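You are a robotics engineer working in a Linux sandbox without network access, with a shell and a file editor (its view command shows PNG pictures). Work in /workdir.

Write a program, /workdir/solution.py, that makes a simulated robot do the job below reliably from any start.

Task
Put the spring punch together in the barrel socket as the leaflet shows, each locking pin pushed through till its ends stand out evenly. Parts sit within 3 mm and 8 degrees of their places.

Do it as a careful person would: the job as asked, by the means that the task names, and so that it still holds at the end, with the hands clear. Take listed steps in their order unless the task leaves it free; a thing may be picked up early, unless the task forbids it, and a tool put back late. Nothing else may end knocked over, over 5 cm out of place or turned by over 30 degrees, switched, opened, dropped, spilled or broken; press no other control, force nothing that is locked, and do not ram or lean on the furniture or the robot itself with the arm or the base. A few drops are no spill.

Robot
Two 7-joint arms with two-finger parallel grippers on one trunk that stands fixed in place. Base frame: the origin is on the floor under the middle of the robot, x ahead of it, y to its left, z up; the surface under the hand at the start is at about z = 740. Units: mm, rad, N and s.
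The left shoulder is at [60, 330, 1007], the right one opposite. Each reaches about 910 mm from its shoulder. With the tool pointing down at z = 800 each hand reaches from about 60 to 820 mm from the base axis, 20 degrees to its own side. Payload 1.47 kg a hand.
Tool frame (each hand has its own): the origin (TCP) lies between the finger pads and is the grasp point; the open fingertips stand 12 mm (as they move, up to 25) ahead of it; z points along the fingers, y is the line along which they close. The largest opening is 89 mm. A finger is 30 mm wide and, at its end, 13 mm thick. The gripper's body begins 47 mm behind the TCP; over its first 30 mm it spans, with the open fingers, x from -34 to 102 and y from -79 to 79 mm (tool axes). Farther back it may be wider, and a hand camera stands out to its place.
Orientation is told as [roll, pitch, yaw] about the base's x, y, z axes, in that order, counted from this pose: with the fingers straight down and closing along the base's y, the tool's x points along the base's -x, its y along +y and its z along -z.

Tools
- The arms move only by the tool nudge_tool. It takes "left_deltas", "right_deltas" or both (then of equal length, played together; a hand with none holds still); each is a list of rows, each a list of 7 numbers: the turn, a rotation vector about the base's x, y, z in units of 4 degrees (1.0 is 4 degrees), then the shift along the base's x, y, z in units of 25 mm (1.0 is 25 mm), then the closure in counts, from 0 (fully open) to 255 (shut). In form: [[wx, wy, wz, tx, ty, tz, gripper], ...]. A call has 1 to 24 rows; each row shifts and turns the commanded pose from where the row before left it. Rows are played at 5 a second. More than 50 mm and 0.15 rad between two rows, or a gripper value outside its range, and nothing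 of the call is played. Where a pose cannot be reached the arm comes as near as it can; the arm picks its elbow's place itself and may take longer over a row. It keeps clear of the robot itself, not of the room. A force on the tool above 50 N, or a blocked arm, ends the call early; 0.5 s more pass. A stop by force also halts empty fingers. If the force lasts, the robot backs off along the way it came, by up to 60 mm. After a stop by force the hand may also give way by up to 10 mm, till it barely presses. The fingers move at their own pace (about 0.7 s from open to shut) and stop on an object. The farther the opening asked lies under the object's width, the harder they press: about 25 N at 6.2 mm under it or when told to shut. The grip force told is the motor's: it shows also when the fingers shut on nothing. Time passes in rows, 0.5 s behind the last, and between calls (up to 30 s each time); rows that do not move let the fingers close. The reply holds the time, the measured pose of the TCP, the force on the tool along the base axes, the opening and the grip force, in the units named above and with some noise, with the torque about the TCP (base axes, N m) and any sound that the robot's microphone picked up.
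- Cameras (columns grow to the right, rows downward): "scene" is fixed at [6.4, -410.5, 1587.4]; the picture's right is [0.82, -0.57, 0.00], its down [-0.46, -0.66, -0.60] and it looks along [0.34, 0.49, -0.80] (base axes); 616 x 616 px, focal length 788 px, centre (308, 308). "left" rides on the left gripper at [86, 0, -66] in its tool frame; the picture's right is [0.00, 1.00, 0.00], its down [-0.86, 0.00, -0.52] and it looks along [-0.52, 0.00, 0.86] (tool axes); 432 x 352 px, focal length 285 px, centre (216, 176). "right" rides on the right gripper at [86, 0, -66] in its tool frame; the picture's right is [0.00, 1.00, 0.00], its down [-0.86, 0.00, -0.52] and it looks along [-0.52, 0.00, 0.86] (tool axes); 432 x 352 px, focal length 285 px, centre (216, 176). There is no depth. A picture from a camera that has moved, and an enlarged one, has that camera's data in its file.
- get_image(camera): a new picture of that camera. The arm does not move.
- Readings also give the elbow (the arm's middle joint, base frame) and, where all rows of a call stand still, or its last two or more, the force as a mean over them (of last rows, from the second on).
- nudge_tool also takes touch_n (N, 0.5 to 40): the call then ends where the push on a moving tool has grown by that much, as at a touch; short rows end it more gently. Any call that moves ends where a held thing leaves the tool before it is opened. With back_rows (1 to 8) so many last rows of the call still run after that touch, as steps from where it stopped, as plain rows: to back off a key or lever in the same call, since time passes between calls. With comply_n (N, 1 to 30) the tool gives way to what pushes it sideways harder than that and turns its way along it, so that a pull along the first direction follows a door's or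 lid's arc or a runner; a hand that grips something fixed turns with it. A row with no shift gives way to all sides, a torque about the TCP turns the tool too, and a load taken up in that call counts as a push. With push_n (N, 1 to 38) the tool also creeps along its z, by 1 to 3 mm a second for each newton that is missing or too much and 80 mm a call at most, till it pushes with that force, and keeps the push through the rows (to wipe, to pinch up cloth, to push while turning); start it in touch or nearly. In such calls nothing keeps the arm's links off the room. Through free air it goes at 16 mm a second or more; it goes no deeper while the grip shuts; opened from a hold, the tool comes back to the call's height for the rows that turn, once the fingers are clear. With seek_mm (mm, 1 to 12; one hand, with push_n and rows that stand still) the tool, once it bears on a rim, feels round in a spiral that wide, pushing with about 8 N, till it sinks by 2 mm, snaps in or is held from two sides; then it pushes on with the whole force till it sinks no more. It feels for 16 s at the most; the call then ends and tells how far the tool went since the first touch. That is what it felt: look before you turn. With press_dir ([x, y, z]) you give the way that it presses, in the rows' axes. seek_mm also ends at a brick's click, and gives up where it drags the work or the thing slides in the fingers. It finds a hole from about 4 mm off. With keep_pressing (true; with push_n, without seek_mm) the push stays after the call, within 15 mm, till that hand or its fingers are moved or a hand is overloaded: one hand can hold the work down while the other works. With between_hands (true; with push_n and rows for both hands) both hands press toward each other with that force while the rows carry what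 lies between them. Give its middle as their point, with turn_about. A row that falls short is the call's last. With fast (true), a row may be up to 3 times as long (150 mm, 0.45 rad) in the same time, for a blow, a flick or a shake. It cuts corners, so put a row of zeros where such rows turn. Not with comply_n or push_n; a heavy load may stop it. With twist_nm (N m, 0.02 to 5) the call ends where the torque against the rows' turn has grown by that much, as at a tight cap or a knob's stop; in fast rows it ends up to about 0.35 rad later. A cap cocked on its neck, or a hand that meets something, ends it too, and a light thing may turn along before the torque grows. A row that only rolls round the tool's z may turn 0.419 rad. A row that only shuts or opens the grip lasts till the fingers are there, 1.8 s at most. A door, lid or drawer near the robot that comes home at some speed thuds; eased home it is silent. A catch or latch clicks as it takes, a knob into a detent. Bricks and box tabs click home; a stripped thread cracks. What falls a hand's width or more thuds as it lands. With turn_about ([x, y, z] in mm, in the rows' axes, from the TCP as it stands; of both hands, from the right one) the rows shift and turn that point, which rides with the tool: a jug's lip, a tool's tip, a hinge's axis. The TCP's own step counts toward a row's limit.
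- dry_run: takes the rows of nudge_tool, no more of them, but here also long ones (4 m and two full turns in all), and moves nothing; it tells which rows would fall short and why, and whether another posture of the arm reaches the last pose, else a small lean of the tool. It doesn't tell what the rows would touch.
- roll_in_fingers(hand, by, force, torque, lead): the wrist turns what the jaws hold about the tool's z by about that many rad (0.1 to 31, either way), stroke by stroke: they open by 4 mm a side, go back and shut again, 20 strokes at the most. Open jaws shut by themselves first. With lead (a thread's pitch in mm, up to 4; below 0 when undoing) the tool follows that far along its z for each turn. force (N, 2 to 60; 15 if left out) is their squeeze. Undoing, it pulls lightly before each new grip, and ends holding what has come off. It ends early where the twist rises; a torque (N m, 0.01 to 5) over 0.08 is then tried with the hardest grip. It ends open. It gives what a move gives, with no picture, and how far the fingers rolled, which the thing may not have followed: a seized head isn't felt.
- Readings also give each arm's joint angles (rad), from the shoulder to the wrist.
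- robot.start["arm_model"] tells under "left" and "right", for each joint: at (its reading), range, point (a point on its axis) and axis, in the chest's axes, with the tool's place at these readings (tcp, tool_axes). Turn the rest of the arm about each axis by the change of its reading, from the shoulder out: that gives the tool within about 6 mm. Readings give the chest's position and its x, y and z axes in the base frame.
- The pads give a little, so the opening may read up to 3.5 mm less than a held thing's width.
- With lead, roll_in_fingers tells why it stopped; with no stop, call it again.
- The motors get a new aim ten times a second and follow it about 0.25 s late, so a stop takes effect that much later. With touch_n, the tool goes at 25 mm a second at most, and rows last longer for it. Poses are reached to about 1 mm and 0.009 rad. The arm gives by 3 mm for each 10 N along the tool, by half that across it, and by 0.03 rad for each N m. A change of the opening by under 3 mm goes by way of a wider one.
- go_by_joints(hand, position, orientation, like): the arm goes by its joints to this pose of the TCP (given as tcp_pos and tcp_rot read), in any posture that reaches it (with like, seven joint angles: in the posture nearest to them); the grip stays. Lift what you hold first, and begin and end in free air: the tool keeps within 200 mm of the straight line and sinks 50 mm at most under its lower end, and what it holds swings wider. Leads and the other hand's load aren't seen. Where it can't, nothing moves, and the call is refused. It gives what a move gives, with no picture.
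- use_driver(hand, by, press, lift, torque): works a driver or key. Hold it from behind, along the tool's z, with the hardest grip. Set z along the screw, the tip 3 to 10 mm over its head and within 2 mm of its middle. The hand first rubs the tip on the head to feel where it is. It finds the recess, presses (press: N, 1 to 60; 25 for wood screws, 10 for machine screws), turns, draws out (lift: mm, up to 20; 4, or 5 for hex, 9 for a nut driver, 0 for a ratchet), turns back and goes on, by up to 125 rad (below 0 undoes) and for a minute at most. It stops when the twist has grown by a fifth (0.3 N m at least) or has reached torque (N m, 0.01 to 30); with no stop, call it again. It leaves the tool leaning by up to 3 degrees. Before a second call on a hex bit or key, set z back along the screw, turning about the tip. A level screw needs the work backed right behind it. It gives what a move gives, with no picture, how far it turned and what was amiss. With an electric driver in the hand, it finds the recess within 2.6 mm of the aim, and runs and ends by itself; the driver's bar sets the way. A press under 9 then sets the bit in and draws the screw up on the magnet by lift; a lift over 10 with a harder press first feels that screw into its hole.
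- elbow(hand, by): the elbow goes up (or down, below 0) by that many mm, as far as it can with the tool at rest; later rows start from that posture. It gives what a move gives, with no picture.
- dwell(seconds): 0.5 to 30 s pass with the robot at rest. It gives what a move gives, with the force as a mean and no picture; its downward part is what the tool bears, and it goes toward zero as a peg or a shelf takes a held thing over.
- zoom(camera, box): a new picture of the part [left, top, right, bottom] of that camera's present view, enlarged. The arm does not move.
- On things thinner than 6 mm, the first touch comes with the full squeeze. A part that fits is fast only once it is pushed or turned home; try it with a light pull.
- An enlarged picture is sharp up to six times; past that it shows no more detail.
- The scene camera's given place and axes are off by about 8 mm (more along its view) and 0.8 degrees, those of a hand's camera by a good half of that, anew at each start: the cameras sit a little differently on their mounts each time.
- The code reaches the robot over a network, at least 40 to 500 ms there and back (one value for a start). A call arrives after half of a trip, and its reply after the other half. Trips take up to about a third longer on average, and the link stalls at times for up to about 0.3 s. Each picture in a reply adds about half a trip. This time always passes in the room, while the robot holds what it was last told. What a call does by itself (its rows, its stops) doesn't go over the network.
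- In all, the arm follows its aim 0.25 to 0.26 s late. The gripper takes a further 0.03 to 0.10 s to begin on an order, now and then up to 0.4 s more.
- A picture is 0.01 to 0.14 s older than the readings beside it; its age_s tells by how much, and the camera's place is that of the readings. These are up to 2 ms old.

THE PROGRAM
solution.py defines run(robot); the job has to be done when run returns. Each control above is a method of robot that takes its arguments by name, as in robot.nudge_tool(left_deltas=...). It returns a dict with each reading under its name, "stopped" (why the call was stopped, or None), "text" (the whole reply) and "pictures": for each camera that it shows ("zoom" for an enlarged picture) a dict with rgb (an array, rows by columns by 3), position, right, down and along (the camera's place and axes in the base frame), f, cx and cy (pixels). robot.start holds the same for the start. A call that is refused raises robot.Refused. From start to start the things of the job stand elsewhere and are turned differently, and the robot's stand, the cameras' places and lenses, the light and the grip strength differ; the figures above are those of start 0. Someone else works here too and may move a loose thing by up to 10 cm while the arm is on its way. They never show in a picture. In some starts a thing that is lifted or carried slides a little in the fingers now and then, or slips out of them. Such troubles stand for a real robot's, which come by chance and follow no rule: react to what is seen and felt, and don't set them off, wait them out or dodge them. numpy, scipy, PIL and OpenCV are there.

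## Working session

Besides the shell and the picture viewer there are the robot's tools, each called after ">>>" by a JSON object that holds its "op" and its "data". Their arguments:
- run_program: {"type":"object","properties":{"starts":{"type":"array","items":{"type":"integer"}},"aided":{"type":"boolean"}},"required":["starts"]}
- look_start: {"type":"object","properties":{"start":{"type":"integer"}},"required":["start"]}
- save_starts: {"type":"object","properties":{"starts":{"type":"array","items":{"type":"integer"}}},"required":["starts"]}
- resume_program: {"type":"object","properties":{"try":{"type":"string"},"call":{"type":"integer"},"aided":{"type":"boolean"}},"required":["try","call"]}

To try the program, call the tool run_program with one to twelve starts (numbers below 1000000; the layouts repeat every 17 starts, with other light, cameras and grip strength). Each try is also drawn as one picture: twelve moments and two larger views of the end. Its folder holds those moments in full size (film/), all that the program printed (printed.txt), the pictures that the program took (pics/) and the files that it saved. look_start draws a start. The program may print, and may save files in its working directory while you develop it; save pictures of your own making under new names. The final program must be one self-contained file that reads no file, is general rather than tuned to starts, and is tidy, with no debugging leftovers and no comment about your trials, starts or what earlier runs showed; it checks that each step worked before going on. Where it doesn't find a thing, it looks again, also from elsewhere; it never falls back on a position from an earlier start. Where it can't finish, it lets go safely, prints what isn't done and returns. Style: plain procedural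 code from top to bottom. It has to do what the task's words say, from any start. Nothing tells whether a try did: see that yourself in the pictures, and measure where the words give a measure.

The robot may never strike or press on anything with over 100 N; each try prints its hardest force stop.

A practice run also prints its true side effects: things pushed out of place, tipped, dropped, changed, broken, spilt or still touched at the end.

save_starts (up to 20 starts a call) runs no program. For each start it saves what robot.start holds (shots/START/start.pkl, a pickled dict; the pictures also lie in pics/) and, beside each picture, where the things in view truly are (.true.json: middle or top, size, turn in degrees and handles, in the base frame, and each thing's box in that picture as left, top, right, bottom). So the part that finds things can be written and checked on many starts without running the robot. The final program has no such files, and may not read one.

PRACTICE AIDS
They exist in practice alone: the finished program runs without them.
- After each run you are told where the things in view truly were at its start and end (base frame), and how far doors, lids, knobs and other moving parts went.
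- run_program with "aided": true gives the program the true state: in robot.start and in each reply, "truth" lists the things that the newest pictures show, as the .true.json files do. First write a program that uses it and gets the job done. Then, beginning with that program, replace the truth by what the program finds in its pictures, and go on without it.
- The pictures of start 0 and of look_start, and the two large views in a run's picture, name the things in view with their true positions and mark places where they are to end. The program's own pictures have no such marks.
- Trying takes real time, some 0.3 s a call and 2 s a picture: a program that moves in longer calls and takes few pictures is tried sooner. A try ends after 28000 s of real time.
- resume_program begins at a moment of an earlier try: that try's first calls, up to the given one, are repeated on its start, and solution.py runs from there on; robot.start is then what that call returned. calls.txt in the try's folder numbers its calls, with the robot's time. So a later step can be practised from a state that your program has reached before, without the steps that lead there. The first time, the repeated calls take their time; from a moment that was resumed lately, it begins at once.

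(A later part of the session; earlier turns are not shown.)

```bash
cd /workdir && cat src/a_head* src/b_motion*
```

```text
"""Assemble the spring punch in the barrel socket, in the order of the leaflet.

Units are mm, rad and N; places are in the base frame unless a name says otherwise.
"""
from types import SimpleNamespace as Record

import cv2
import numpy as np
from scipy import ndimage

HANDS = ("left", "right")
SIDE = {"left": 1, "right": -1}
OTHER = {"left": "right", "right": "left"}
X, Y, Z = np.eye(3)
DOWN = np.diag([-1.0, 1.0, -1.0])
SHUT = 255
WIDE_OPEN = 89
FREE_AIR = 1085.0

# The hand camera as it is meant to sit: its place and its right, down and along, in tool axes.
CAMERA_PLACE = np.array([86.0, 0.0, -66.0])
CAMERA_AXES = np.array([[0, 1, 0], [-0.8558, 0, -0.5173], [-0.5173, 0, 0.8558]])
CAMERA_LEAN = np.arctan2(0.5173, 0.8558)

# The leaflet's steps: each part, and the height of its middle over the bench once it is fitted.
STEPS = (("barrel", 52.5), ("return spring", 38), ("plunger", 88), ("pin", 82),
         ("outer spring", 114), ("collar", 137), ("pin", 145.5))
SEATED = dict(STEPS)

# Radius and length of each part; a part's axis points to the end that is on top once it is fitted.
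SIZE = {"barrel": (12.5, 85), "return spring": (5, 48), "plunger": (9, 140), "pin": (3, 40),
        "outer spring": (12, 38), "collar": (13, 8)}
CHAMFER = {"barrel": 0.8, "return spring": 1.0, "plunger": 1.7, "pin": 0.6, "outer spring": 1.5, "collar": 0.5}
SHADE = {"barrel": "steel", "return spring": "coil", "plunger": "steel", "pin": "steel", "outer spring": "coil",
         "collar": "brass"}
DRILLED = ("barrel", "plunger")
HOLE_DEPTH = {"barrel": 13.0, "plunger": 12.5}
GROOVE_DEPTH = 30
BARREL_INSIDE = 9.4
POINT_LENGTH = 44

# Length, width and height of the socket's plate and block, the pin rest, the stand and the leaning leaflet.
PLATE, BLOCK, REST, STAND, LEAFLET = (116, 60, 8), (50, 46, 22), (84, 64, 8), (176, 64, 20), (420, 134, 265)
GROUNDS = (0, PLATE[2], STAND[2], PLATE[2] + BLOCK[2])
IN_STAND = {"plunger": 6, "return spring": 4}

# All that is known of the robot and of what is on the bench.
cell = Record()


class Setback(Exception):
    """A step did not go as planned and may be tried again."""


class NoWay(Setback):
    """A hand cannot get to a pose."""


# ---------------------------------------------------------------- geometry

def unit(vector):
    return vector / (np.linalg.norm(vector, axis=-1, keepdims=True) + 1e-12)


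def turn(vector):
    """Rotation matrix of a rotation vector."""
    return cv2.Rodrigues(np.asarray(vector, float))[0]


def turn_vector(rotation):
    return cv2.Rodrigues(rotation)[0].ravel()


def swing(start, goal):
    """Rotation vector of the shortest turn from one direction to another."""
    normal = np.cross(start, goal)
    return unit(normal) * np.arctan2(np.linalg.norm(normal), start @ goal)


def heading(angle):
    return np.array([np.cos(angle), np.sin(angle), 0.0])


def azimuth(direction):
    return np.arctan2(direction[1], direction[0])


def wrap(angle, period=2 * np.pi):
    return (angle + period / 2) % period - period / 2


def axes_along(axis):
    """A rotation whose third column is the given direction."""
    across = unit(np.cross(Z if abs(axis[2]) < 0.9 else X, axis))
    return np.column_stack([across, np.cross(axis, across), axis])


def tool_axes(yaw, pitch=0.0, roll=0.0):
    """The tool pointing down, pitched about its closing line, rolled about its x and then yawed."""
    return turn(yaw * Z) @ turn(roll * X) @ turn(pitch * Y) @ DOWN


def yaw_and_tilt(axes):
    tilt = swing(-Z, axes[:, 2])
    flat = turn(-tilt) @ axes @ DOWN
    return np.arctan2(flat[1, 0], flat[0, 0]), tilt


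def new_part(kind, middle, axis=Z, bore=None):
    """A part with its pose; bore is the direction of its cross hole, where that is known."""
    return Record(kind=kind, middle=middle, axis=axis, bore=bore, examined=False)


def moved(part, rotation, shift):
    return new_part(part.kind, rotation @ part.middle + shift, rotation @ part.axis,
                    None if part.bore is None else rotation @ part.bore)


def top_of(part):
    return part.middle + part.axis * SIZE[part.kind][1] / 2


def stands(part):
    return abs(part.axis[2]) > 0.7


def is_tall(part):
    return part.kind in DRILLED and stands(part)


# ---------------------------------------------------------------- the arms

def arm_chain(hand, joints):
    """Points on the joints, their axes, the TCP and the tool's axes at these joint angles."""
    model = cell.model[hand]
    rotation, shift = np.eye(3), cell.chest
    points, axes = [], []
    for point, axis, angle in zip(model["point"], model["axis"], joints - model["at"]):
        points.append(rotation @ point + shift)
        axes.append(rotation @ axis)
        rotation = rotation @ turn(axis * angle)
        shift = points[-1] - rotation @ point
    return np.array(points), np.array(axes), rotation @ model["tcp"] + shift, rotation @ model["tool_axes"].T


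def shoulder(hand):
    return cell.chest + cell.model[hand]["point"][0]


def joints_now(hand):
    return np.array(cell.reading[hand + "_joint angles"])


def pose_now(hand):
    """The TCP and tool axes, from the joint readings: these are finer than the pose readings."""
    return arm_chain(hand, joints_now(hand))[2:]


def solve_arm(hand, place, axes, joints):
    """Joint angles near the given ones that reach the pose, or None."""
    for _ in range(40):
        points, joint_axes, tcp, tool = arm_chain(hand, joints)
        error = np.concatenate([(place - tcp) / 300, turn_vector(axes @ tool.T)])
        size = np.linalg.norm(error)
        if size < 0.002:
            return joints
        jacobian = np.hstack([np.cross(joint_axes, tcp - points) / 300, joint_axes]).T
        joints = joints + jacobian.T @ np.linalg.solve(jacobian @ jacobian.T + 0.002 * np.eye(6),
                                                       error * min(1, 0.4 / size))
    return None


def within_limits(hand, joints, margin):
    """Whether the joints keep this margin from their stops, and the wrist from being stretched straight."""
    low, high = cell.model[hand]["range"].T
    return joints is not None and all((joints > low + margin) & (joints < high - margin)) and joints[5] > 3 * margin


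def posture_for(hand, place, axes):
    """An elbow-up posture that reaches the pose with room to spare, or None."""
    bearing = -SIDE[hand] * azimuth(place - 250 * axes[:, 2] - shoulder(hand))
    yaw, tilt = yaw_and_tilt(axes)
    joints = np.array([bearing, -0.3, 0, 2.1, 0, 1.3, SIDE[hand] * yaw + bearing - np.pi])
    joints = solve_arm(hand, place, axes, joints)
    if joints is None:
        return None
    joints[6] = wrap(joints[6])
    return joints if within_limits(hand, joints, 0.08) and joints[3] > 0.8 else None


# ---------------------------------------------------------------- clearance

def box(middle, axes, size):
    return Record(middle=np.asarray(middle, float), axes=axes, half=np.array(size) / 2, round=False)


def rod(start, end, radius):
    length = np.linalg.norm(end - start)
    return Record(middle=(start + end) / 2, axes=axes_along(unit(end - start)),
                  half=np.array([radius, radius, length / 2]), round=True)


def distance_to(solid, points):
    local = np.abs((points - solid.middle) @ solid.axes)
    if solid.round:
        beyond = np.column_stack([np.hypot(local[:, 0], local[:, 1]), local[:, 2]]) - solid.half[1:]
    else:
        beyond = local - solid.half
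    return np.linalg.norm(np.maximum(beyond, 0), axis=1) + np.minimum(beyond.max(axis=1), 0)


def box_skin(x, y, z, spacing):
    """Points on the faces of a box given by its three ranges."""
    lines = [np.linspace(*span, int(np.ceil(abs(span[1] - span[0]) / spacing)) + 1) for span in (x, y, z)]
    grid = np.stack(np.meshgrid(*lines, indexing="ij"), axis=-1)
    outside = np.ones(grid.shape[:3], bool)
    outside[1:-1, 1:-1, 1:-1] = False
    return grid[outside]


HAND_BODY = np.vstack([box_skin(*spans, 10) for spans in [
    ((-28, 28), (-50, 50), (-65, -39)), ((-34, 34), (-53, 53), (-110, -65)),
    ((-40, 40), (-53, 53), (-200, -110)), ((-8, 8), (-86, 86), (-86, -41)),
    ((70, 105), (-14, 14), (-100, -62)), ((35, 80), (-5, 5), (-128, -92)),
    ((-58, -32), (-18, 18), (-120, -79))]])


def fingertip_reach(opening):
    """How far the fingertips stand ahead of the TCP: the fingers swing on links 55 mm long."""
    return np.sqrt(55 ** 2 - (opening / 2 - 9) ** 2) - 30


def finger_points(opening):
    tip, inner = fingertip_reach(opening), opening / 2
    finger = np.vstack([box_skin((-16, 16), (inner, inner + 6.5), (tip - 9, tip), 4),
                        box_skin((-16, 16), (inner, inner + 13.5), (tip - 40, tip - 9), 6),
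                        box_skin((-15, 15), (inner + 2, inner + 29), (-40, tip - 42), 9)])
    return np.vstack([finger, finger * [1, -1, 1]])


FINGER_SWEEP = np.vstack([finger_points(opening) for opening in (0, 30, 60, WIDE_OPEN)])


def part_solids(part):
    radius, length = SIZE[part.kind]
    foot, top = part.middle - part.axis * length / 2, part.middle + part.axis * length / 2
    if part.kind != "plunger":
        return [rod(foot, top, radius)]
    shoulder = foot + part.axis * POINT_LENGTH
    return [rod(shoulder, top, radius), rod(foot, shoulder, 3)]


def part_points(part):
    ring = np.array([heading(angle) for angle in np.arange(8) * np.pi / 4])
    return np.vstack([solid.middle + (ring * solid.half[0] + level * Z) @ solid.axes.T
                      for solid in part_solids(part)
                      for level in np.linspace(-1, 1, int(solid.half[2] / 5) + 2) * solid.half[2]])


def arm_spine(hand, joints):
    """Points along the forearm and the wrist; these links are 55 mm thick around them."""
    points, axes, tcp, tool = arm_chain(hand, joints)
    forearm = np.linspace(points[3], points[4], 9)
    return np.vstack([forearm, np.linspace(points[4], tcp - 215 * tool[:, 2], 3)])


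def arm_solids(hand):
    points, _, tcp, tool = arm_chain(hand, joints_now(hand))
    return [rod(points[3], points[4], 65), rod(points[4], tcp - 215 * tool[:, 2], 65),
            box(tcp + tool @ [23, 0, -150], tool, (164, 172, 222)), box(tcp - 7 * tool[:, 2], tool, (34, 130, 66))]


def obstacles(without=()):
    """All solids on the bench, other than the given parts."""
    solids = [solid for group in cell.fixtures.values() for solid in group]
    return solids + [solid for part in cell.loose + cell.fitted if not any(part is skip for skip in without)
                     for solid in part_solids(part)]


def gap(points, solids):
    """The least distance from these points to the solids; far ones count as 60 mm."""
    low, high = points.min(axis=0) - 60, points.max(axis=0) + 60
    least = 60.0
    for solid in solids:
        extent = np.abs(solid.axes) @ solid.half
        if np.all(solid.middle + extent > low) and np.all(solid.middle - extent < high):
            least = min(least, distance_to(solid, points).min())
    return least


def clearance(hand, place, axes, joints, tool_points, solids):
    """The least distance of the arm, the hand and the given points in tool axes from solids and bench."""
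    points = place + np.vstack([HAND_BODY, tool_points]) @ axes.T
    spine = arm_spine(hand, joints)
    links = min(min(distance_to(solid, spine).min() for solid in solids), spine[:, 2].min() - cell.bench) - 65
    other_arm = np.linalg.norm((spine - shoulder(OTHER[hand]))[:, :2], axis=1).min() - 215
    return min(gap(points, solids), points[:, 2].min() - cell.bench, links, other_arm)


def carried_points(hand):
    """The fingers as they stand and what they hold, in tool axes."""
    fingers = finger_points(min(grip_width(hand), WIDE_OPEN))
    return fingers if cell.held[hand] is None else np.vstack([fingers, part_points(cell.held[hand])])


# ---------------------------------------------------------------- moving

def poses_between(start, goal, spin, pace):
    """Poses from start to goal, at most pace mm apart, that yaw by spin on the way."""
    yaw, tilt = yaw_and_tilt(start[1])
    lean = yaw_and_tilt(goal[1])[1] - tilt
    count = max(np.linalg.norm(goal[0] - start[0]) / pace, np.hypot(spin, np.linalg.norm(lean)) / 0.13)
    count = max(1, int(np.ceil(count)))
    return [(start[0] + share * (goal[0] - start[0]), turn(tilt + share * lean) @ tool_axes(yaw + share * spin))
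            for share in np.arange(1, count + 1) / count]


def shortest_spin(start_axes, goal_axes):
    return wrap(yaw_and_tilt(goal_axes)[0] - yaw_and_tilt(start_axes)[0])


def grip_width(hand):
    return cell.reading[hand + "_grip_width"]


def has_grip(hand, kind):
    """Whether the fingers stand as far apart as a part of this kind is thick."""
    return -3.5 < grip_width(hand) - 2 * SIZE[kind][0] < 2.5


def rest(seconds=0.5):
    """Let the arms come to rest, and read them anew."""
    cell.reading = cell.robot.dwell(seconds=seconds)


def play(hand, poses, **options):
    """Lead the commanded pose through these poses. True if a touch that was asked for ended it."""
    rows, (place, axes) = [], cell.aim[hand]
    for next_place, next_axes in poses:
        rows.append([*(turn_vector(next_axes @ axes.T) / np.radians(4)), *((next_place - place) / 25),
                     cell.closure[hand]])
        place, axes = next_place, next_axes
    for first in range(0, len(rows), 24):
        chunk = np.array(rows[first:first + 24]).tolist()
        cell.reading = cell.robot.nudge_tool(**{hand + "_deltas": chunk}, **options)
        reason = cell.reading["stopped"]
        if cell.held[hand] is not None and not has_grip(hand, cell.held[hand].kind):
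            reason = "the %s slipped out of the fingers" % cell.held[hand].kind
        if reason:
            cell.aim[hand] = pose_now(hand)
            if "as much as was asked" in reason:
                return True
            raise Setback(reason)
    cell.aim[hand] = (place, axes)
    return False


def slide(hand, place, axes=None, pace=30.0, **options):
    """Go straight to a pose. True if a touch ended the move."""
    axes = cell.aim[hand][1] if axes is None else axes
    spin = shortest_spin(cell.aim[hand][1], axes)
    return play(hand, poses_between(cell.aim[hand], (place, axes), spin, pace), **options)


def settle(hand, place, axes, tolerance=0.8, tries=5):
    """Go to a nearby pose and take out what the joints' play leaves of the error."""
    for _ in range(tries):
        rest()
        tcp, tool = pose_now(hand)
        if np.linalg.norm(place - tcp) < tolerance and np.linalg.norm(turn_vector(axes @ tool.T)) < 0.01:
            return
        cell.aim[hand] = (tcp, tool)
        slide(hand, place, axes, pace=15.0)


def creep(hand, place, axes, way, stride, pace, force=3.0):
    """Go the last stretch to a pose in strides, each making good the error of the last. True at a touch.

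    A touch counts only at a slow pace; after one at a faster pace the stride is tried on slowly."""
    count = int(np.ceil(np.linalg.norm(way) / stride))
    for left in range(count - 1, -1, -1):
        cell.aim[hand] = pose_now(hand)
        if all(slide(hand, place - way * left / count, axes, speed, touch_n=force)
               for speed in [pace] + [1.5] * (pace > 1.5)):
            return True
    return False


def set_opening(hand, opening):
    """Open the fingers so wide, or with 0 shut them."""
    closure = SHUT if opening == 0 else float(np.clip((88.9 - opening) / 0.35, 0, SHUT))
    if closure != cell.closure[hand]:
        cell.closure[hand] = closure
        play(hand, [cell.aim[hand]] * 2)


def make_fist(hand):
    """Shut the empty fingers, to push with them."""
    set_opening(hand, 0)
    if grip_width(hand) > 2:
        raise Setback("the fingers have shut on something")


def route_is_clear(hand, poses, margin):
    """Whether the arm can follow these poses and keep the margin, or as much of it as the two ends allow."""
    postures = [joints_now(hand)]
    for place, axes in poses:
        postures.append(solve_arm(hand, place, axes, postures[-1]))
        if not within_limits(hand, postures[-1], 0.02):
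            return False
    points, solids = carried_points(hand), obstacles() + arm_solids(OTHER[hand])
    ends = cell.aim[hand], poses[-1]
    rooms = [clearance(hand, *end, joints, points, solids) for end, joints in zip(ends, (postures[0], postures[-1]))]

    def needed(place):
        return min(margin, *(room - 1 + np.linalg.norm((place - end[0])[:2]) / 10 for room, end in zip(rooms, ends)))
    return rooms[1] > 1 and all(clearance(hand, place, axes, joints, points, solids) >= needed(place)
                                for (place, axes), joints in zip(poses, postures[1:]))


def find_route(hand, place, axes, margin):
    """The lowest clear way to a pose: straight, or up, across and down, if need be by a detour."""
    start, goal = cell.aim[hand], (place, axes)
    pace = 45.0 if cell.held[hand] is None else 30.0
    spin = shortest_spin(start[1], axes)
    wanted = posture_for(hand, place, axes)
    if wanted is not None:
        spin += 2 * np.pi * np.round((SIDE[hand] * (wanted[6] - joints_now(hand)[6]) - spin) / (2 * np.pi))
    poses = poses_between(start, goal, spin, pace)
    if route_is_clear(hand, poses, margin + 4):
        return poses
    outward = unit(((start[0] + place) / 2 - shoulder(hand)) * [1, 1, 0])
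    halfway = poses[(len(poses) - 1) // 2][1]
    first_spin = spin * ((len(poses) + 1) // 2) / len(poses)
    for detour in (0, 90, -70):
        for lift in (0, 25, 50, 80, 120, 170, 230):
            level = max(start[0][2], place[2]) + lift
            up, over = np.array([*start[0][:2], level]), np.array([*place[:2], level])
            corners = [start, (up, start[1]), ((up + over) / 2 + detour * outward, halfway), (over, axes), goal]
            poses = []
            for leg, leg_spin in enumerate((0, first_spin, spin - first_spin, 0)):
                if leg in (1, 2) or np.linalg.norm(corners[leg + 1][0] - corners[leg][0]) > 1:
                    poses += poses[-1:] * (leg != 2) + poses_between(*corners[leg:leg + 2], leg_spin, pace)
            if route_is_clear(hand, poses, margin):
                return poses
    return None


def hop(hand, place, yaw):
    """Swing the hand, high over everything, to an upright pose in the elbow-up posture."""
    posture = posture_for(hand, place, tool_axes(yaw))
    if posture is not None:
        cell.reading = cell.robot.go_by_joints(hand=hand, position=place.tolist(), orientation=[0, 0, wrap(yaw)],
                                               like=posture.tolist())
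        cell.aim[hand] = pose_now(hand)


def high_over(hand, place):
    """A point at the height of free air, toward this place but at an easy distance from the shoulder."""
    outward = (np.maximum(place, [260, -np.inf, 0]) - shoulder(hand)) * [1, 1, 0]
    return shoulder(hand) * [1, 1, 0] + unit(outward) * np.clip(np.linalg.norm(outward), 340, 520) + FREE_AIR * Z


def rise(hand):
    """Take the empty hand up into free air; straight up, if no way is known to be clear."""
    place, axes = cell.aim[hand]
    poses = find_route(hand, high_over(hand, place - 250 * axes[:, 2]), tool_axes(yaw_and_tilt(axes)[0]), 4)
    if poses is None:
        slide(hand, np.array([*place[:2], FREE_AIR]), touch_n=15)
    else:
        play(hand, poses)


def travel(hand, place, axes, margin=8.0, afresh=False):
    """Take the hand to a pose by a clear way; afresh, or if there is none, an empty one starts from free air."""
    cell.retreat[hand] = None
    poses = None if afresh or is_parked(hand) else find_route(hand, place, axes, margin)
    if poses is None and cell.held[hand] is None:
        if is_parked(hand):
            park(OTHER[hand])
        else:
            rise(hand)
        hop(hand, high_over(hand, place - 250 * axes[:, 2]), yaw_and_tilt(axes)[0])
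        poses = find_route(hand, place, axes, margin)
    if poses is None:
        raise NoWay("no clear way for the %s hand" % hand)
    play(hand, poses)
    if np.linalg.norm(pose_now(hand)[0] - place) > 12:
        cell.aim[hand] = pose_now(hand)
        raise NoWay("the %s hand fell short" % hand)


def room_at(hand, place, axes, solids):
    """The clearance of arm and hand, without the fingers, at a pose; below 0 where it is out of reach."""
    joints = posture_for(hand, place, axes) if (place - 250 * axes[:, 2])[0] > 70 else None
    return -1.0 if joints is None else clearance(hand, place, axes, joints, np.zeros((0, 3)), solids)


def strain(hand, place, axes):
    """How awkward a pose is for this hand; after repeated setbacks, each attempt favours another hand and yaw."""
    wrist, yaw = place - 250 * axes[:, 2] - shoulder(hand), yaw_and_tilt(axes)[0]
    winding = wrap(SIDE[hand] * yaw - np.arctan2(SIDE[hand] * wrist[1], wrist[0]) - np.pi)
    change = (np.cos(yaw + 2.4 * cell.attempt) + SIDE[hand] * (-1) ** cell.attempt) * (cell.attempt > 1)
    return (((np.hypot(wrist[0], wrist[1]) - 400) / 200) ** 2 + max(0, abs(winding) - 2.3) * 3
            + 0.3 * abs(wrap(yaw - yaw_and_tilt(cell.aim[hand][1])[0])) + 0.5 * change)


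def parking_place(hand):
    return np.array([340.0, SIDE[hand] * 560.0, FREE_AIR])


def is_parked(hand):
    return np.linalg.norm(pose_now(hand)[0] - parking_place(hand)) < 15


def park(hand):
    """Take the empty hand up and out of the way, to its own side."""
    cell.retreat[hand] = None
    if not is_parked(hand):
        rise(hand)
        hop(hand, parking_place(hand), SIDE[hand] * 1.6)
```

```bash
cd /workdir && cat src/c_cam.py src/d_fit.py
```

```text
# ---------------------------------------------------------------- pictures

def camera_pose(view, mount):
    """Place and axes (rows) of a hand camera whose mount is off by this shift and rotation vector."""
    return view.tcp + view.tool @ (CAMERA_PLACE + mount[:3]), CAMERA_AXES @ (view.tool @ turn(mount[3:])).T


def project(view, points):
    local = (points - view.place) @ view.axes.T
    return local[..., :2] / local[..., 2:] * view.focal + view.centre


def take_view(hand, target, width):
    """A picture from a hand camera, enlarged to show about width mm around the target if that is given."""
    rest()
    view = Record(hand=hand, focal=cell.focal[hand], centre=np.array([216.0, 176.0]), opening=grip_width(hand))
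    view.tcp, view.tool = pose_now(hand)
    view.place, view.axes = camera_pose(view, cell.mount[hand])
    share = 16 if width is None else width * view.focal / ((target - view.place) @ view.axes[2]) / 27
    if share > 15:
        picture = cell.robot.get_image(camera=hand)["pictures"][hand]
    else:
        size = np.array([27, 22]) * max(3, int(np.ceil(share)))
        corner = np.clip(project(view, target) - size / 2, 0, [432, 352] - size).astype(int)
        picture = cell.robot.zoom(camera=hand, box=[*corner.tolist(), *(corner + size).tolist()])["pictures"]["zoom"]
    view.rgb, view.focal = picture["rgb"], picture["f"]
    view.centre = np.array([picture["cx"], picture["cy"]])
    return develop(view)


def viewpoint(target, axes, distance):
    """The TCP at which the camera has the target in the middle of its picture."""
    return target - axes @ (CAMERA_AXES[2] * distance + CAMERA_PLACE)


def inland(places):
    """How far inside the edge of the bench these places lie."""
    return ndimage.map_coordinates(cell.inland, (places[:, :2] - cell.corner).T, order=0)


def floor_behind(target, axes):
    """Whether the camera would show the target against the floor, where grey things are hard to see."""
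    ray = axes @ CAMERA_AXES[2]
    return inland(target[None] + ray * (cell.bench - target[2]) / ray[2])[0] < 10


def look(hand, target, width, attitudes, distance):
    """A picture of the target with the tool in the handiest of these attitudes, or None."""
    solids = obstacles()
    blinds = [solid for solid in obstacles(cell.fitted) if width and distance_to(solid, target[None])[0] > 5]
    options = [(extra / 20 + 1.5 * bool(width and floor_behind(target, axes)), viewpoint(target, axes, distance + extra),
                axes) for extra in (0, 35, 80, 140) for axes in attitudes]
    for _, place, axes in sorted(options, key=lambda option: option[0] + strain(hand, *option[1:])):
        room = min(room_at(hand, place, axes, solids), gap(place + FINGER_SWEEP @ axes.T, solids))
        if room > 12 and gap(np.linspace(place + axes @ CAMERA_PLACE, target, 30)[:-4], blinds) > 0:
            try:
                travel(hand, place, axes)
            except NoWay:
                continue
            set_opening(hand, WIDE_OPEN)
            return take_view(hand, target, width)
    return None


def look_round(target, width, stations, distance):
    """Pictures of the target from these stations, each a list of attitudes, by whichever hand gets there."""
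    views = []
    for attitudes in stations:
        for hand in sorted(HANDS, key=lambda hand: 300 * is_parked(hand) + np.linalg.norm(target - shoulder(hand))):
            view = look(hand, target, width, attitudes, distance)
            if view is not None:
                views.append(view)
                break
    if not views:
        raise Setback("neither camera gets a view")
    return views


# ---------------------------------------------------------------- what the pixels are made of

def ramp(values, low, high):
    return np.clip((values - low) / (high - low), 0, 1)


def develop(view):
    """Give a picture its tones: how much lighter, bluer and greener than the bench's wood each pixel is."""
    red, green, blue = np.moveaxis(np.log(view.rgb.astype(np.float32) + 10), 2, 0)
    tones = np.dstack([(red + green + blue) / 3, blue - red, green - (red + blue) / 2])
    lit = cv2.blur(tones, (5, 5))[::4, ::4].reshape(-1, 3)
    lit = lit[lit[:, 0] >= np.percentile(lit[:, 0], 30)]
    wood = np.median(lit[lit[:, 1] <= np.percentile(lit[:, 1], 25)], axis=0)
    for _ in range(3):
        wood = np.median(lit[np.abs(lit[:, 1] - wood[1]) < 0.08], axis=0)
    view.tones, view.hidden = tones - wood, np.zeros(red.shape, np.float32)
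    for finger in np.split(finger_points(view.opening), 2):
        hide(view, view.tcp + finger @ view.tool.T)
    return view


def likeness(tones, shade):
    """How much these tones look like steel, brass and so on."""
    light, blue, green = tones[..., 0], tones[..., 1], ramp(tones[..., 2], -0.03, 0.05)
    grey = ramp(blue, 0.03, 0.38)
    return {"grey": lambda: grey, "wood": lambda: 1 - grey, "green": lambda: grey * green, "ungreen": lambda: 1 - green,
            "steel": lambda: grey * (1 - green) * ramp(light, -0.7, 0.05),
            "black": lambda: grey * (1 - green) * ramp(light, 0.2, -0.3),
            "coil": lambda: np.maximum(ramp(blue, -0.08, 0.25), ramp(light, -0.5, -1.1)) * (1 - green),
            "paper": lambda: grey * (1 + ramp(light, 0.2, 0.6)) / 2 - 0.5,
            "brass": lambda: ramp(blue, -0.15, -0.45), "pine": lambda: ramp(blue, 0.0, -0.12),
            "dim": lambda: -light, "light": lambda: light, "blue": lambda: 2 * blue}[shade]()


def hide(view, points):
    """Leave out of account what lies behind the hull of these points."""
    points = points[(points - view.place) @ view.axes[2] > 15]
    if len(points) > 2:
        cv2.fillConvexPoly(view.hidden, cv2.convexHull(project(view, points).astype(np.int32)), 1.0)


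def sample(picture, pixels, outside=0.0):
    pixels = (pixels - 0.5).astype(np.float32)
    return cv2.remap(picture, pixels[..., 0], pixels[..., 1], cv2.INTER_LINEAR,
                     borderMode=cv2.BORDER_CONSTANT, borderValue=outside)


# ---------------------------------------------------------------- outlines
# An outline is a list of edges: the shade inside, points, and there the ways out of the shape and along it.

def arc_edge(shade, centre, axis, toward, radius, span=np.pi):
    """An arc round the axis that reaches by span to both sides of the way toward."""
    angles = np.linspace(-span, span, int(span * 8) + 1)[:-1, None] + 1 / 8
    across = unit(np.cross(axis, toward))
    out = np.cos(angles) * np.cross(across, axis) + np.sin(angles) * across
    return shade, centre + radius * out, out, np.cross(axis, out)


def line_edge(shade, start, end, out, count=12):
    points = start + (end - start) * ((np.arange(count)[:, None] + 1) / (count + 1))
    return shade, points, np.tile(out, (count, 1)), np.tile(unit(end - start), (count, 1))


def box_outline(shade, foot, axis, size, eye):
    """The silhouette of a level box with this middle of its foot: each side shows its lower or upper edge."""
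    edges = []
    for out, depth, width in ((axis, *size[:2]), (np.cross(Z, axis), size[1], size[0])):
        for way in (out, -out):
            middle = foot + way * depth / 2
            middle = middle + size[2] * Z * ((eye - middle) @ way < 0)
            edges.append(line_edge(shade, middle - np.cross(Z, way) * width / 2, middle + np.cross(Z, way) * width / 2, way))
    return edges


def socket_outline(foot, axis, eye):
    return (box_outline("grey", foot, axis, PLATE, eye)
            + box_outline("ungreen", foot + PLATE[2] * Z, axis, BLOCK, eye))


def rest_outline(foot, axis, eye):
    return box_outline("black", foot, axis, REST, eye)


def stand_outline(foot, axis, eye):
    return (box_outline("pine", foot, axis, STAND, eye)
            + [arc_edge("dim", foot - 55 * axis + STAND[2] * Z, Z, X, 13)])


def leaflet_outline(foot, axis, eye):
    corners = foot - axis * LEAFLET[0] / 2, foot + axis * LEAFLET[0] / 2
    up = LEAFLET[1] * np.cross(Z, axis) + LEAFLET[2] * Z
    return [line_edge("paper", *corners, -up), line_edge("paper", corners[0], corners[0] + up / 2, -axis),
            line_edge("paper", corners[1], corners[1] + up / 2, axis)]


def rod_outline(shade, start, end, radius, eye, polished):
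    """The flanks and the two ends of a rod; a polished one that lies shows grey only where it mirrors the room."""
    axis = unit(end - start)
    facing = unit(np.cross(np.cross(axis, eye - start), axis))
    span = 0.95 if polished else np.pi / 2
    across = np.cross(axis, unit(facing + polished * Z))
    lit = np.cross(across, axis)
    edges = [line_edge(shade, start + radius * way, end + radius * way, side * across)
             for side in (1, -1) for way in [np.cos(span) * lit + side * np.sin(span) * across]]
    for tip, out in ((start, -axis), (end, axis)):
        shown = (eye - tip) @ out > 0
        shade, points, _, along = arc_edge(shade, tip, axis, -lit if shown else lit, radius, min(span, 1.2))
        edges.append((shade, points, np.tile(out, (len(points), 1)), along))
    return edges


def mouth_edge(shade, part, bore, radius, toward, span):
    """An arc of the rim where a part's cross hole, running this way, meets a face of this radius."""
    shade, rim, out, along = arc_edge(shade, top_of(part) - HOLE_DEPTH[part.kind] * part.axis, bore, toward, 3.5, span)
    sideways = (rim - part.middle) @ np.cross(part.axis, bore)
    return shade, rim + np.sqrt(radius ** 2 - sideways[:, None] ** 2) * bore, out, along


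def hole_outlines(part, angle, eye):
    """A cross hole at this bearing: its near mouth and, inside a barrel, where the bench shows through the far wall."""
    radius, ray = SIZE[part.kind][0], top_of(part) - eye
    bore = heading(angle) * np.sign(heading(angle) @ ray)
    near = [mouth_edge("blue", part, -bore, radius, part.axis, np.pi)]
    far = [mouth_edge("wood", part, bore, BARREL_INSIDE, -ray, 0.9), mouth_edge("wood", part, bore, radius, ray, 0.9)]
    return [near, far] if part.kind == "barrel" else [near]


def groove_outline(barrel, eye):
    """The two sides of the fine groove that runs round the barrel near its drilled end."""
    shade, points, _, along = arc_edge("light", top_of(barrel) - GROOVE_DEPTH * barrel.axis, barrel.axis,
                                       eye - barrel.middle, SIZE["barrel"][0], 0.8)
    return [(shade, points, np.tile(side * barrel.axis, (len(points), 1)), along) for side in (1, -1)]


def part_outline(part, eye, upright=None):
    """What shows of a part; the flanks of a polished one that stands mirror the wood, and don't."""
    (radius, length), shade, top = SIZE[part.kind], SHADE[part.kind], top_of(part)
    upright = stands(part) if upright is None else upright
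    if part.kind in DRILLED and upright:
        return [arc_edge(shade, top - CHAMFER[part.kind] * part.axis, part.axis, X, radius)]
    if part.kind == "plunger":
        neck = top - (length - POINT_LENGTH) * part.axis
        return (rod_outline(shade, top, neck, radius, eye, True)[:3]
                + rod_outline(shade, neck, neck - (POINT_LENGTH - 8) * part.axis, 3, eye, True)[:2])
    sunk = 14.5 * (part.kind == "return spring" and upright)
    return rod_outline(shade, top - CHAMFER[part.kind] * part.axis,
                       top - (length - sunk - CHAMFER[part.kind]) * part.axis, radius, eye, shade == "steel")


# ---------------------------------------------------------------- fitting outlines to pictures

OFFSETS = np.linspace(-1.5, 1.5, 49)


def trace(outline, view):
    """The outline in the picture: its pixels, the ways out there, and the pixels that a mm takes."""
    points, out, along = (np.vstack([edge[column] for edge in outline]) for column in (1, 2, 3))
    pixels = project(view, points)
    normals = unit(project(view, points + 0.1 * along) - pixels)[:, ::-1] * [1, -1]
    normals *= np.sign(np.sum((project(view, points + 0.1 * out) - pixels) * normals, axis=1, keepdims=True))
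    return pixels, normals, view.focal / np.maximum((points - view.place) @ view.axes[2], 10)


def edge_strengths(outline, view, reach):
    """How much the shade falls at each of the OFFSETS times reach across the outline, and what is in sight."""
    pixels, normals, scale = trace(outline, view)
    places = pixels[:, None] + normals[:, None] * (scale[:, None] * OFFSETS * reach)[..., None]
    cuts = np.cumsum([len(edge[1]) for edge in outline])[:-1]
    tones = np.split(sample(view.tones, places), cuts)
    shades = np.vstack([likeness(piece, edge[0]) for edge, piece in zip(outline, tones)])
    if outline[0][0] == "coil":
        shades = np.minimum(np.maximum.accumulate(shades, 1), np.maximum.accumulate(shades[:, ::-1], 1)[:, ::-1])
    blur = max(2.0, 12.8 / (scale.mean() * reach))
    falls = -ndimage.gaussian_filter1d(shades, blur, axis=1, order=1, mode="nearest") * blur * 2.5
    clear = ndimage.minimum_filter1d(sample(view.hidden, places, 1.0) < 0.01, 2 * int(blur) + 3, axis=1)
    return np.maximum(falls, 0) * clear, clear, pixels, normals / scale[:, None]


def support(outline_for, views, slack=1.5):
    """How well the two best pictures bear out the weaker half of an outline, from 0 to about 1."""
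    scores = []
    for view in views:
        falls, clear = edge_strengths(outline_for(view), view, 3 * slack)[:2]
        strengths = np.sort(np.where(clear[:, 24], falls[:, 19:30].max(axis=1), 0.08))
        scores.append(strengths[:len(strengths) // 2].mean() * (clear[:, 24].mean() > 0.25))
    return np.sqrt(max(scores) * sorted(scores)[-2:][0])


def fit(model, views, guess, spread, reaches):
    """The values, within about their spread of the guess, at which the model's outline lies on the edges.

    model(values, view) gives the outline; reaches tell how far from it, in mm, each round looks."""
    spread = np.asarray(spread, float)
    moves = np.diag(spread)[spread > 0]
    known = np.zeros(len(moves))
    for reach in reaches:
        values = guess + known @ moves
        edges, slopes = [], []
        for view in views:
            falls, _, pixels, across = edge_strengths(model(values, view), view, reach)
            edges.append(falls)
            slopes.append(np.column_stack([np.sum((project(view, np.vstack([edge[1] for edge in model(
                values + 1e-3 * move, view)])) - pixels) * across, axis=1) * 1e3 / reach for move in moves]))
        edges, slopes = np.vstack(edges), np.vstack(slopes)
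        step = np.zeros(len(moves))
        if reach > 2.5:
            trials = np.random.default_rng(0).normal(size=(1500, len(moves)))
            trials *= np.minimum(1, 0.6 / (np.abs(slopes).max(axis=0) + 1e-9)) * np.linspace(0, 1, 1500)[:, None]
            index = np.clip(np.round(trials @ slopes.T * 16 + 24), 0, 48).astype(int)
            votes = edges[np.arange(len(edges)), index].sum(axis=1)
            step = trials[np.argmax(votes * (1 - 0.01 * np.sum((known + trials) ** 2, axis=1)))]
        for window in (0.3, 0.2, 0.2, 0.15):
            near = edges ** 2 * np.exp(-0.5 * ((OFFSETS - (slopes @ step)[:, None]) / window) ** 2)
            strength = near.sum(axis=1) + 1e-9
            weight = np.sqrt(np.minimum(strength, 2)) * 3
            step = np.linalg.solve(slopes.T @ (slopes * weight[:, None]) + np.eye(len(moves)),
                                   slopes.T @ (weight * (near @ OFFSETS) / strength) - known)
        known = known + step
    return guess + known @ moves


def refit(part, views, shift, twist, reaches):
    """The part, shifted and turned by about so much along and round the base's axes to suit the pictures."""
    def posed(values):
        rotation = turn(values[3:])
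        return moved(part, rotation, part.middle + values[:3] - rotation @ part.middle)
    return posed(fit(lambda values, view: part_outline(posed(values), view.place, stands(part)), views,
                     np.zeros(6), [*shift, *twist], reaches))


def mean_strength(outline, view, slack):
    return edge_strengths(outline, view, 3 * slack)[0][:, 19:30].max(axis=1).mean()


def seen(part, views, slack=1.5):
    """How well the pictures show the part in this pose."""
    return support(lambda view: part_outline(part, view.place), views, slack)


def find_bore(part, views):
    """The direction of an upright part's cross hole, or None where the pictures do not show it."""
    tops = [refit(part, [view], (1.5, 1.5, 0), (0, 0, 0), (4, 2, 1.2)) for view in views]
    angles = np.radians(np.arange(0, 180, 3))
    facing = np.array([[abs(unit((view.place - part.middle) * [1, 1, 0]) @ heading(angle)) for angle in angles]
                       for view in views])
    strengths = [[max(support(lambda view: outline, [view], 0.8) for outline in hole_outlines(top, angle, view.place))
                  for angle in angles] for top, view in zip(tops, views)]
    weights = np.maximum(facing - 0.55, 0)
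    scores = (weights * strengths).sum(axis=0) / (weights.sum(axis=0) + 0.02)
    if scores.max() < max(0.1, 2 * np.roll(scores, -scores.argmax())[7:-6].max()):
        return None
    best = facing[:, scores.argmax()].argmax()

    def model(values, view):
        shifted = moved(tops[best], np.eye(3), [*values[:2], 0])
        return sum(hole_outlines(shifted, values[2], view.place), part_outline(shifted, view.place))
    return heading(fit(model, [views[best]], np.array([0, 0, angles[scores.argmax()]]), (1, 1, 0.1), (2, 1.2))[2])
```

```bash
cd /workdir && cat src/d_stock.py
```

```text
# ---------------------------------------------------------------- taking stock of the bench

# The plan of the bench has a pixel to the mm; its corner lies so from the middle of the overview.
PLAN_CORNER, PLAN_SIZE = np.array([-200.0, -450.0]), (640, 960)


def plan(views, shade, level, width=None):
    """How much of a shade, in patches up to this width, the pictures show at each mm of a level plane."""
    total = np.zeros((*PLAN_SIZE, 2), np.float32)
    for view in views:
        lens = np.array([[view.focal, 0, view.centre[0] - 0.5], [0, view.focal, view.centre[1] - 0.5], [0, 0, 1]])
        onto = lens @ view.axes @ np.column_stack([Y, X, [*cell.corner, cell.bench + level] - view.place])
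        picture, shown = likeness(view.tones, shade), 1 - view.hidden
        if width:
            size = int(1.2 * width * view.focal / (view.place[2] - cell.bench - level)) + 4
            picture = cv2.morphologyEx(picture, cv2.MORPH_TOPHAT, np.ones((size, size)))
        total += cv2.warpPerspective(np.dstack([picture * shown, shown]), onto, PLAN_SIZE[::-1],
                                     flags=cv2.INTER_LINEAR | cv2.WARP_INVERSE_MAP)
    return total[..., 0] / (total[..., 1] + 0.3)


def stencil(length, width, bearing):
    """Weights that compare a rectangle, or a disc where the length is 0, with a band round it."""
    band = min(3 + width / 4, 12)
    half = int(np.hypot(length, width) / 2 + band) + 1
    x, y = np.mgrid[-half:half + 1, -half:half + 1]
    along, across = x * np.cos(bearing) + y * np.sin(bearing), y * np.cos(bearing) - x * np.sin(bearing)
    beyond = np.maximum(abs(along) - length / 2, abs(across) - width / 2) if length else np.hypot(x, y) - width / 2
    inside, outside = beyond < 0, (beyond > 1) & (beyond < band)
    return (inside / inside.sum() - outside / outside.sum()).astype(np.float32)


def likely_places(views, shade, level, length, width, count):
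    """The places at this level, with their bearings, that look most like such a shape."""
    picture = plan(views, shade, level, None if shade == "paper" else width) * (cell.inland > 0)
    best, bearings = np.zeros((2, *PLAN_SIZE), np.float32)
    for bearing in np.linspace(0, np.pi, int(np.clip(4 * length / width, 18, 45)) if length else 1, endpoint=False):
        score = cv2.filter2D(picture, -1, stencil(length, width, bearing), borderType=cv2.BORDER_CONSTANT)
        bearings[score > best] = bearing
        best = np.maximum(best, score)
    peaks = np.argwhere((best == ndimage.maximum_filter(best, int(width) + 8)) & (best > 0.06))
    peaks = peaks[np.argsort(-best[tuple(peaks.T)])[:count]]
    return [(np.array([*(cell.corner + peak), cell.bench + level]), float(bearings[tuple(peak)])) for peak in peaks]


def find_fixture(views, outline, shade, level, length, width):
    """The middle of a fixture's foot and its long axis, or None."""
    def model(values, view):
        return outline(values[:3], heading(values[3]), view.place)
    fits = [fit(model, views, np.array([*place[:2], cell.bench, bearing + flip]), (length / 20, length / 20, 0, 0.06),
                (length / 12, 8, 4))
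            for place, bearing in likely_places(views, shade, level, length, width, 3) for flip in (0, np.pi)]
    scores = [support(lambda view: model(values, view), views, 4) for values in fits]
    if max(scores, default=0) > 0.1:
        values = fits[np.argmax(scores)]
        return values[:3], heading(values[3])
    return None


def block_on(foot, axis, size):
    return box(foot + size[2] / 2 * Z, np.column_stack([axis, np.cross(Z, axis), Z]), size)


def hide_solids(views, solids):
    for solid in solids:
        rim = np.array([heading(angle) for angle in np.arange(8) * np.pi / 4])
        rim = rim if solid.round else np.sign(rim[1::2].round(3))
        corners = solid.middle + (np.vstack([rim + Z, rim - Z]) * (solid.half + 2)) @ solid.axes.T
        for view in views:
            hide(view, corners)


def find_bench(views):
    """Note for each mm of the plan how far it lies inside the edge of the bench's wooden top."""
    labels = ndimage.label(ndimage.binary_opening(plan(views, "wood", 0) > 0.6, iterations=5))[0]
    top = np.argwhere(labels == np.bincount(labels.ravel())[1:].argmax() + 1)
    top = cv2.fillConvexPoly(np.zeros(PLAN_SIZE, np.uint8), cv2.convexHull(top[:, ::-1].astype(np.int32)), 1)
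    cell.inland = ndimage.distance_transform_edt(top)


def note_socket(foot, line):
    cell.socket, cell.line = foot, line
    axis = heading(line)
    bolts = [rod(foot + side * 43 * axis, foot + side * 43 * axis + 14 * Z, 7) for side in (1, -1)]
    cell.fixtures["socket"] = [block_on(foot, axis, PLATE), block_on(foot + PLATE[2] * Z, axis, BLOCK), *bolts]
    cell.fixtures["unseen"] = [block_on(foot + side * 720 * Y, X, (1200, 400, 270)) for side in (1, -1)]


def find_fixtures(views):
    """Note where the leaflet, the pin rest and the plunger's stand are."""
    found = find_fixture(views, leaflet_outline, "paper", 5, LEAFLET[0], 30)
    if found:
        foot, axis = found
        up = LEAFLET[1] * np.cross(Z, axis) + LEAFLET[2] * Z
        axes = np.column_stack([axis, np.cross(unit(up), axis), unit(up)])
        cell.fixtures["leaflet"] = [box(foot + up / 2 + 40 * axes[:, 1], axes, (LEAFLET[0] + 10, 84, np.linalg.norm(up) + 10))]
        hide_solids(views, cell.fixtures["leaflet"])
    found = find_fixture(views, rest_outline, "black", REST[2], *REST[:2])
    if found:
        cell.fixtures["rest"] = [block_on(*found, REST), block_on(*found, (72, 18, 24))]
        hide_solids(views, cell.fixtures["rest"][1:])
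    found = find_fixture(views, stand_outline, "pine", STAND[2], *STAND[:2])
    if found:
        foot, axis = found
        cell.fixtures["stand"] = [block_on(foot, axis, STAND), block_on(foot + 60 * axis, axis, (56, 64, 50))]


def likely_poses(views, kind, ground):
    """Poses in which a part of this kind may stand or lie on something so high."""
    radius, length = SIZE[kind]
    if kind != "pin":
        foot = ground + IN_STAND.get(kind, 0)
        level = length if kind in (*DRILLED, "collar") else 0.7 * length
        shade = "grey" if kind in DRILLED else SHADE[kind]
        for place, _ in likely_places(views, shade, foot + level, 0, 2 * radius, 8):
            yield new_part(kind, place + (length / 2 - level) * Z)
    point = POINT_LENGTH * (kind == "plunger")
    for place, bearing in likely_places(views, SHADE[kind], ground + radius, length - point, 1.7 * radius, 8):
        for axis in [heading(bearing), -heading(bearing)][:2 if point else 1]:
            yield new_part(kind, place - point / 2 * axis, axis)


def ground_under(place):
    """The height of the bench, or of the fixture that stands there."""
    solids = [solid for name in ("socket", "rest", "stand") for solid in cell.fixtures.get(name, [])]
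    return max([cell.bench] + [solid.middle[2] + solid.half[2] for solid in solids
                               if distance_to(solid, np.array([[*place[:2], solid.middle[2]]]))[0] < 0])


def grounded(part, slack):
    """The part set square on its ground or into the stand, if it is within so many mm of that."""
    radius, length = SIZE[part.kind]
    axis, rise = (Z, length / 2) if stands(part) else (unit(part.axis * [1, 1, 0]), radius)
    ground = ground_under(part.middle)
    if stands(part) and part.kind in IN_STAND and ground >= cell.bench + STAND[2]:
        ground = cell.bench + IN_STAND[part.kind]
    if abs(ground + rise - part.middle[2]) < slack and np.linalg.norm(axis - part.axis) < 0.06 + 0.03 * slack:
        return new_part(part.kind, np.array([*part.middle[:2], ground + rise]), axis)
    return part


def is_doubtful(part):
    """Whether a part would float or lie inside the socket or the rest there, or a close look has missed it there."""
    points = part_points(part)
    return (points[:, 2].min() > ground_under(part.middle) + 9
            or gap(points, cell.fixtures["socket"] + cell.fixtures.get("rest", [])) < -2.5
            or any(other.kind == part.kind and np.linalg.norm(other.middle - part.middle) < 12 for other in cell.missed))


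def find_part(views, kind):
    """The part of this kind that the pictures show best, or None."""
    best, most = None, 0.08
    for ground in GROUNDS:
        for part in sorted(likely_poses(views, kind, ground), key=lambda part: -seen(part, views, 4))[:4]:
            tilt = 0.0 if is_tall(part) else 0.1
            part = refit(part, views, (3, 3, 3), (tilt, tilt, 0.1), (6, 4, 2.5))
            score = seen(part, views) * (0.3 if is_doubtful(grounded(part, 6)) else 1)
            if score > most:
                best, most = grounded(part, 6), score
        if most > 0.25:
            break
    return best


def take_stock(views):
    """Note the fixtures and the parts that are not yet in the punch. True if all of these were found."""
    for view in views:
        view.place, view.axes = camera_pose(view, cell.mount[view.hand])
        develop(view)
    find_bench(views)
    find_fixtures(views)
    hide_solids(views, cell.fixtures["socket"][1:2] + [solid for part in cell.fitted for solid in part_solids(part)])
    wanted = [kind for kind, _ in STEPS[len(cell.fitted):]]
    cell.loose = []
    for kind in sorted(wanted, key=("barrel", "plunger", "collar", "outer spring", "pin", "return spring").index):
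        part = find_part(views, kind)
        if part is not None:
            cell.loose.append(part)
            if kind != "collar":
                hide_solids(views, part_solids(part))
    return len(cell.loose) == len(wanted)


def overview(middle):
    """Pictures straight down on the bench round this place; each overview is taken from somewhere else."""
    cell.corner = middle[:2] + PLAN_CORNER
    middle = middle + 35 * heading(2.4 * cell.overviews) * (cell.overviews > 0)
    cell.overviews += 1
    views = []
    for hand, rows in (("left", (330, 190, 50)), ("right", (-270, -130, 10))):
        attitudes = [tool_axes(SIDE[hand] * yaw, CAMERA_LEAN) for yaw in (1.57, 0.8, 2.4)]
        for x, y in [(120, y) for y in rows] + [(-70, y) for y in rows[::-1]]:
            views.append(look(hand, middle + [x, y, 0], None, attitudes, 420))
    return [view for view in views if view is not None]


def survey():
    """Take stock anew, with a second overview if a part is missing from the first."""
    views = overview(cell.socket)
    if not take_stock(views):
        take_stock(views + overview(cell.socket))


def calibrate(views, give, reaches):
    """Find from pictures of the socket how the cameras sit on the hands and, within give mm, where it is."""
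    def model(values, view):
        view.place, view.axes = camera_pose(view, values[3:].reshape(2, 6)[HANDS.index(view.hand)])
        return socket_outline(np.array([*values[:2], cell.bench]), heading(values[2]), view.place)
    used = [any(view.hand == hand for view in views) for hand in HANDS]
    spread = np.concatenate([give * np.array([1, 1, 0.01]), *np.outer(used, [4, 4, 4, 0.01, 0.01, 0.01])])
    values = fit(model, views, np.concatenate([cell.socket[:2], [cell.line], *cell.mount.values()]), spread, reaches)
    cell.mount = dict(zip(HANDS, values[3:].reshape(2, 6)))
    note_socket(np.array([*values[:2], cell.bench]), values[2])
    return support(lambda view: model(values, view), views)


def find_socket():
    """Look the bench over till the socket is found; gives an overview that has it in the middle."""
    middle = np.array([330.0, -60.0, cell.bench])
    for shift in (200 * X, 250 * Y - 200 * X, -500 * Y, 200 * X, 500 * Y, None):
        views = overview(middle)
        find_bench(views)
        found = find_fixture(views, socket_outline, "green", PLATE[2], *PLATE[:2])
        if found and np.linalg.norm(found[0] - middle) < 120:
            note_socket(found[0], azimuth(found[1]) % np.pi)
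            return views
        if found or shift is not None:
            middle = found[0] if found else middle + shift
    raise Setback("the socket is not to be seen")


def get_bearings():
    """Find the socket, calibrate the cameras on it, first from afar and then close by, and take stock."""
    cell.mount = {hand: np.zeros(6) for hand in HANDS}
    far = find_socket()
    for hand in HANDS:
        calibrate([view for view in far if view.hand == hand], 0, (12, 8, 5))
    take_stock(far)
    cell.mount = {hand: np.zeros(6) for hand in HANDS}
    near = []
    for hand in HANDS[::-1]:
        views = [look(hand, cell.socket + 15 * Z, 170, [tool_axes(SIDE[hand] * yaw, pitch, roll)], distance)
                 for yaw, pitch, roll, distance in (
                     (0, 0, 0, 200), (0.8, -0.2, 0, 200), (1.57, 0, 0, 260), (1.57, 0.3, 0.8, 200), (1.57, 0.3, 0, 170),
                     (1.57, 0.3, -0.8, 200), (3.14, 0.5, 0, 170), (3.14, 0, 0, 200), (4.71, 0, 0, 200))]
        views = [view for view in views if view is not None]
        if len(views) < 4 or calibrate(views, 4, (12, 8, 5, 3)) < 0.15:
            raise Setback("the %s camera does not show the socket well" % hand)
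        near += views
    calibrate(near, 2, (2.5, 1.5))
    if not take_stock(far):
        take_stock(far + overview(cell.socket))


# ---------------------------------------------------------------- looking closely

def aim_at(part):
    """What to look at to see a part, and how wide the picture has to be."""
    if is_tall(part):
        return top_of(part) - 12 * Z, 80
    return part.middle, max(100, SIZE[part.kind][1] + 45)


def close_views(part):
    """Pictures of a part from three sides, other ones at each attempt."""
    pitch, yaw = -0.2 * is_tall(part), cell.line + wrap(0.4 * cell.attempt, 1.05)
    stations = [[tool_axes(yaw + offset + flip, pitch) for flip in (0, np.pi)] for offset in (-1.05, 0, 1.05)]
    return look_round(*aim_at(part), stations, 165)


def examine(part):
    """Correct a loose part's pose by close pictures, unless that has been done."""
    if part.examined:
        return
    views = close_views(part)
    tilt = 0.0 if is_tall(part) else 0.1
    found = grounded(refit(part, views, (3, 3, 3), (tilt, tilt, 0.1), (8, 4, 2, 1.2)), 3)
    found = refit(found, views, (1, 1, 0), (0, 0, 0.03), (2, 1.2))
    if seen(found, views) < 0.12:
        cell.missed.append(part)
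        raise Setback("the %s is not where it seemed to be" % part.kind)
    if is_tall(found):
        found.bore = find_bore(found, views)
        if found.bore is None and part.kind == "barrel":
            raise Setback("the barrel's cross hole is not to be seen")
    elif part.kind == "barrel":
        found = max((found, new_part("barrel", found.middle, -found.axis)),
                    key=lambda way: sum(mean_strength(groove_outline(way, view.place), view, 2) for view in views))
    part.middle, part.axis, part.bore, part.examined = found.middle, found.axis, found.bore, True


def last_look(hand, part):
    """Correct a loose part's place by a picture from over the grip."""
    view = take_view(hand, *aim_at(part))
    found = refit(part, [view], (2, 2, 0), (0, 0, 0.05 * (not stands(part))), (6, 4, 2, 1.2))
    if mean_strength(part_outline(found, view.place), view, 1) < 0.15:
        raise Setback("the %s is no longer where it was" % part.kind)
    part.middle, part.axis = found.middle, found.axis
```

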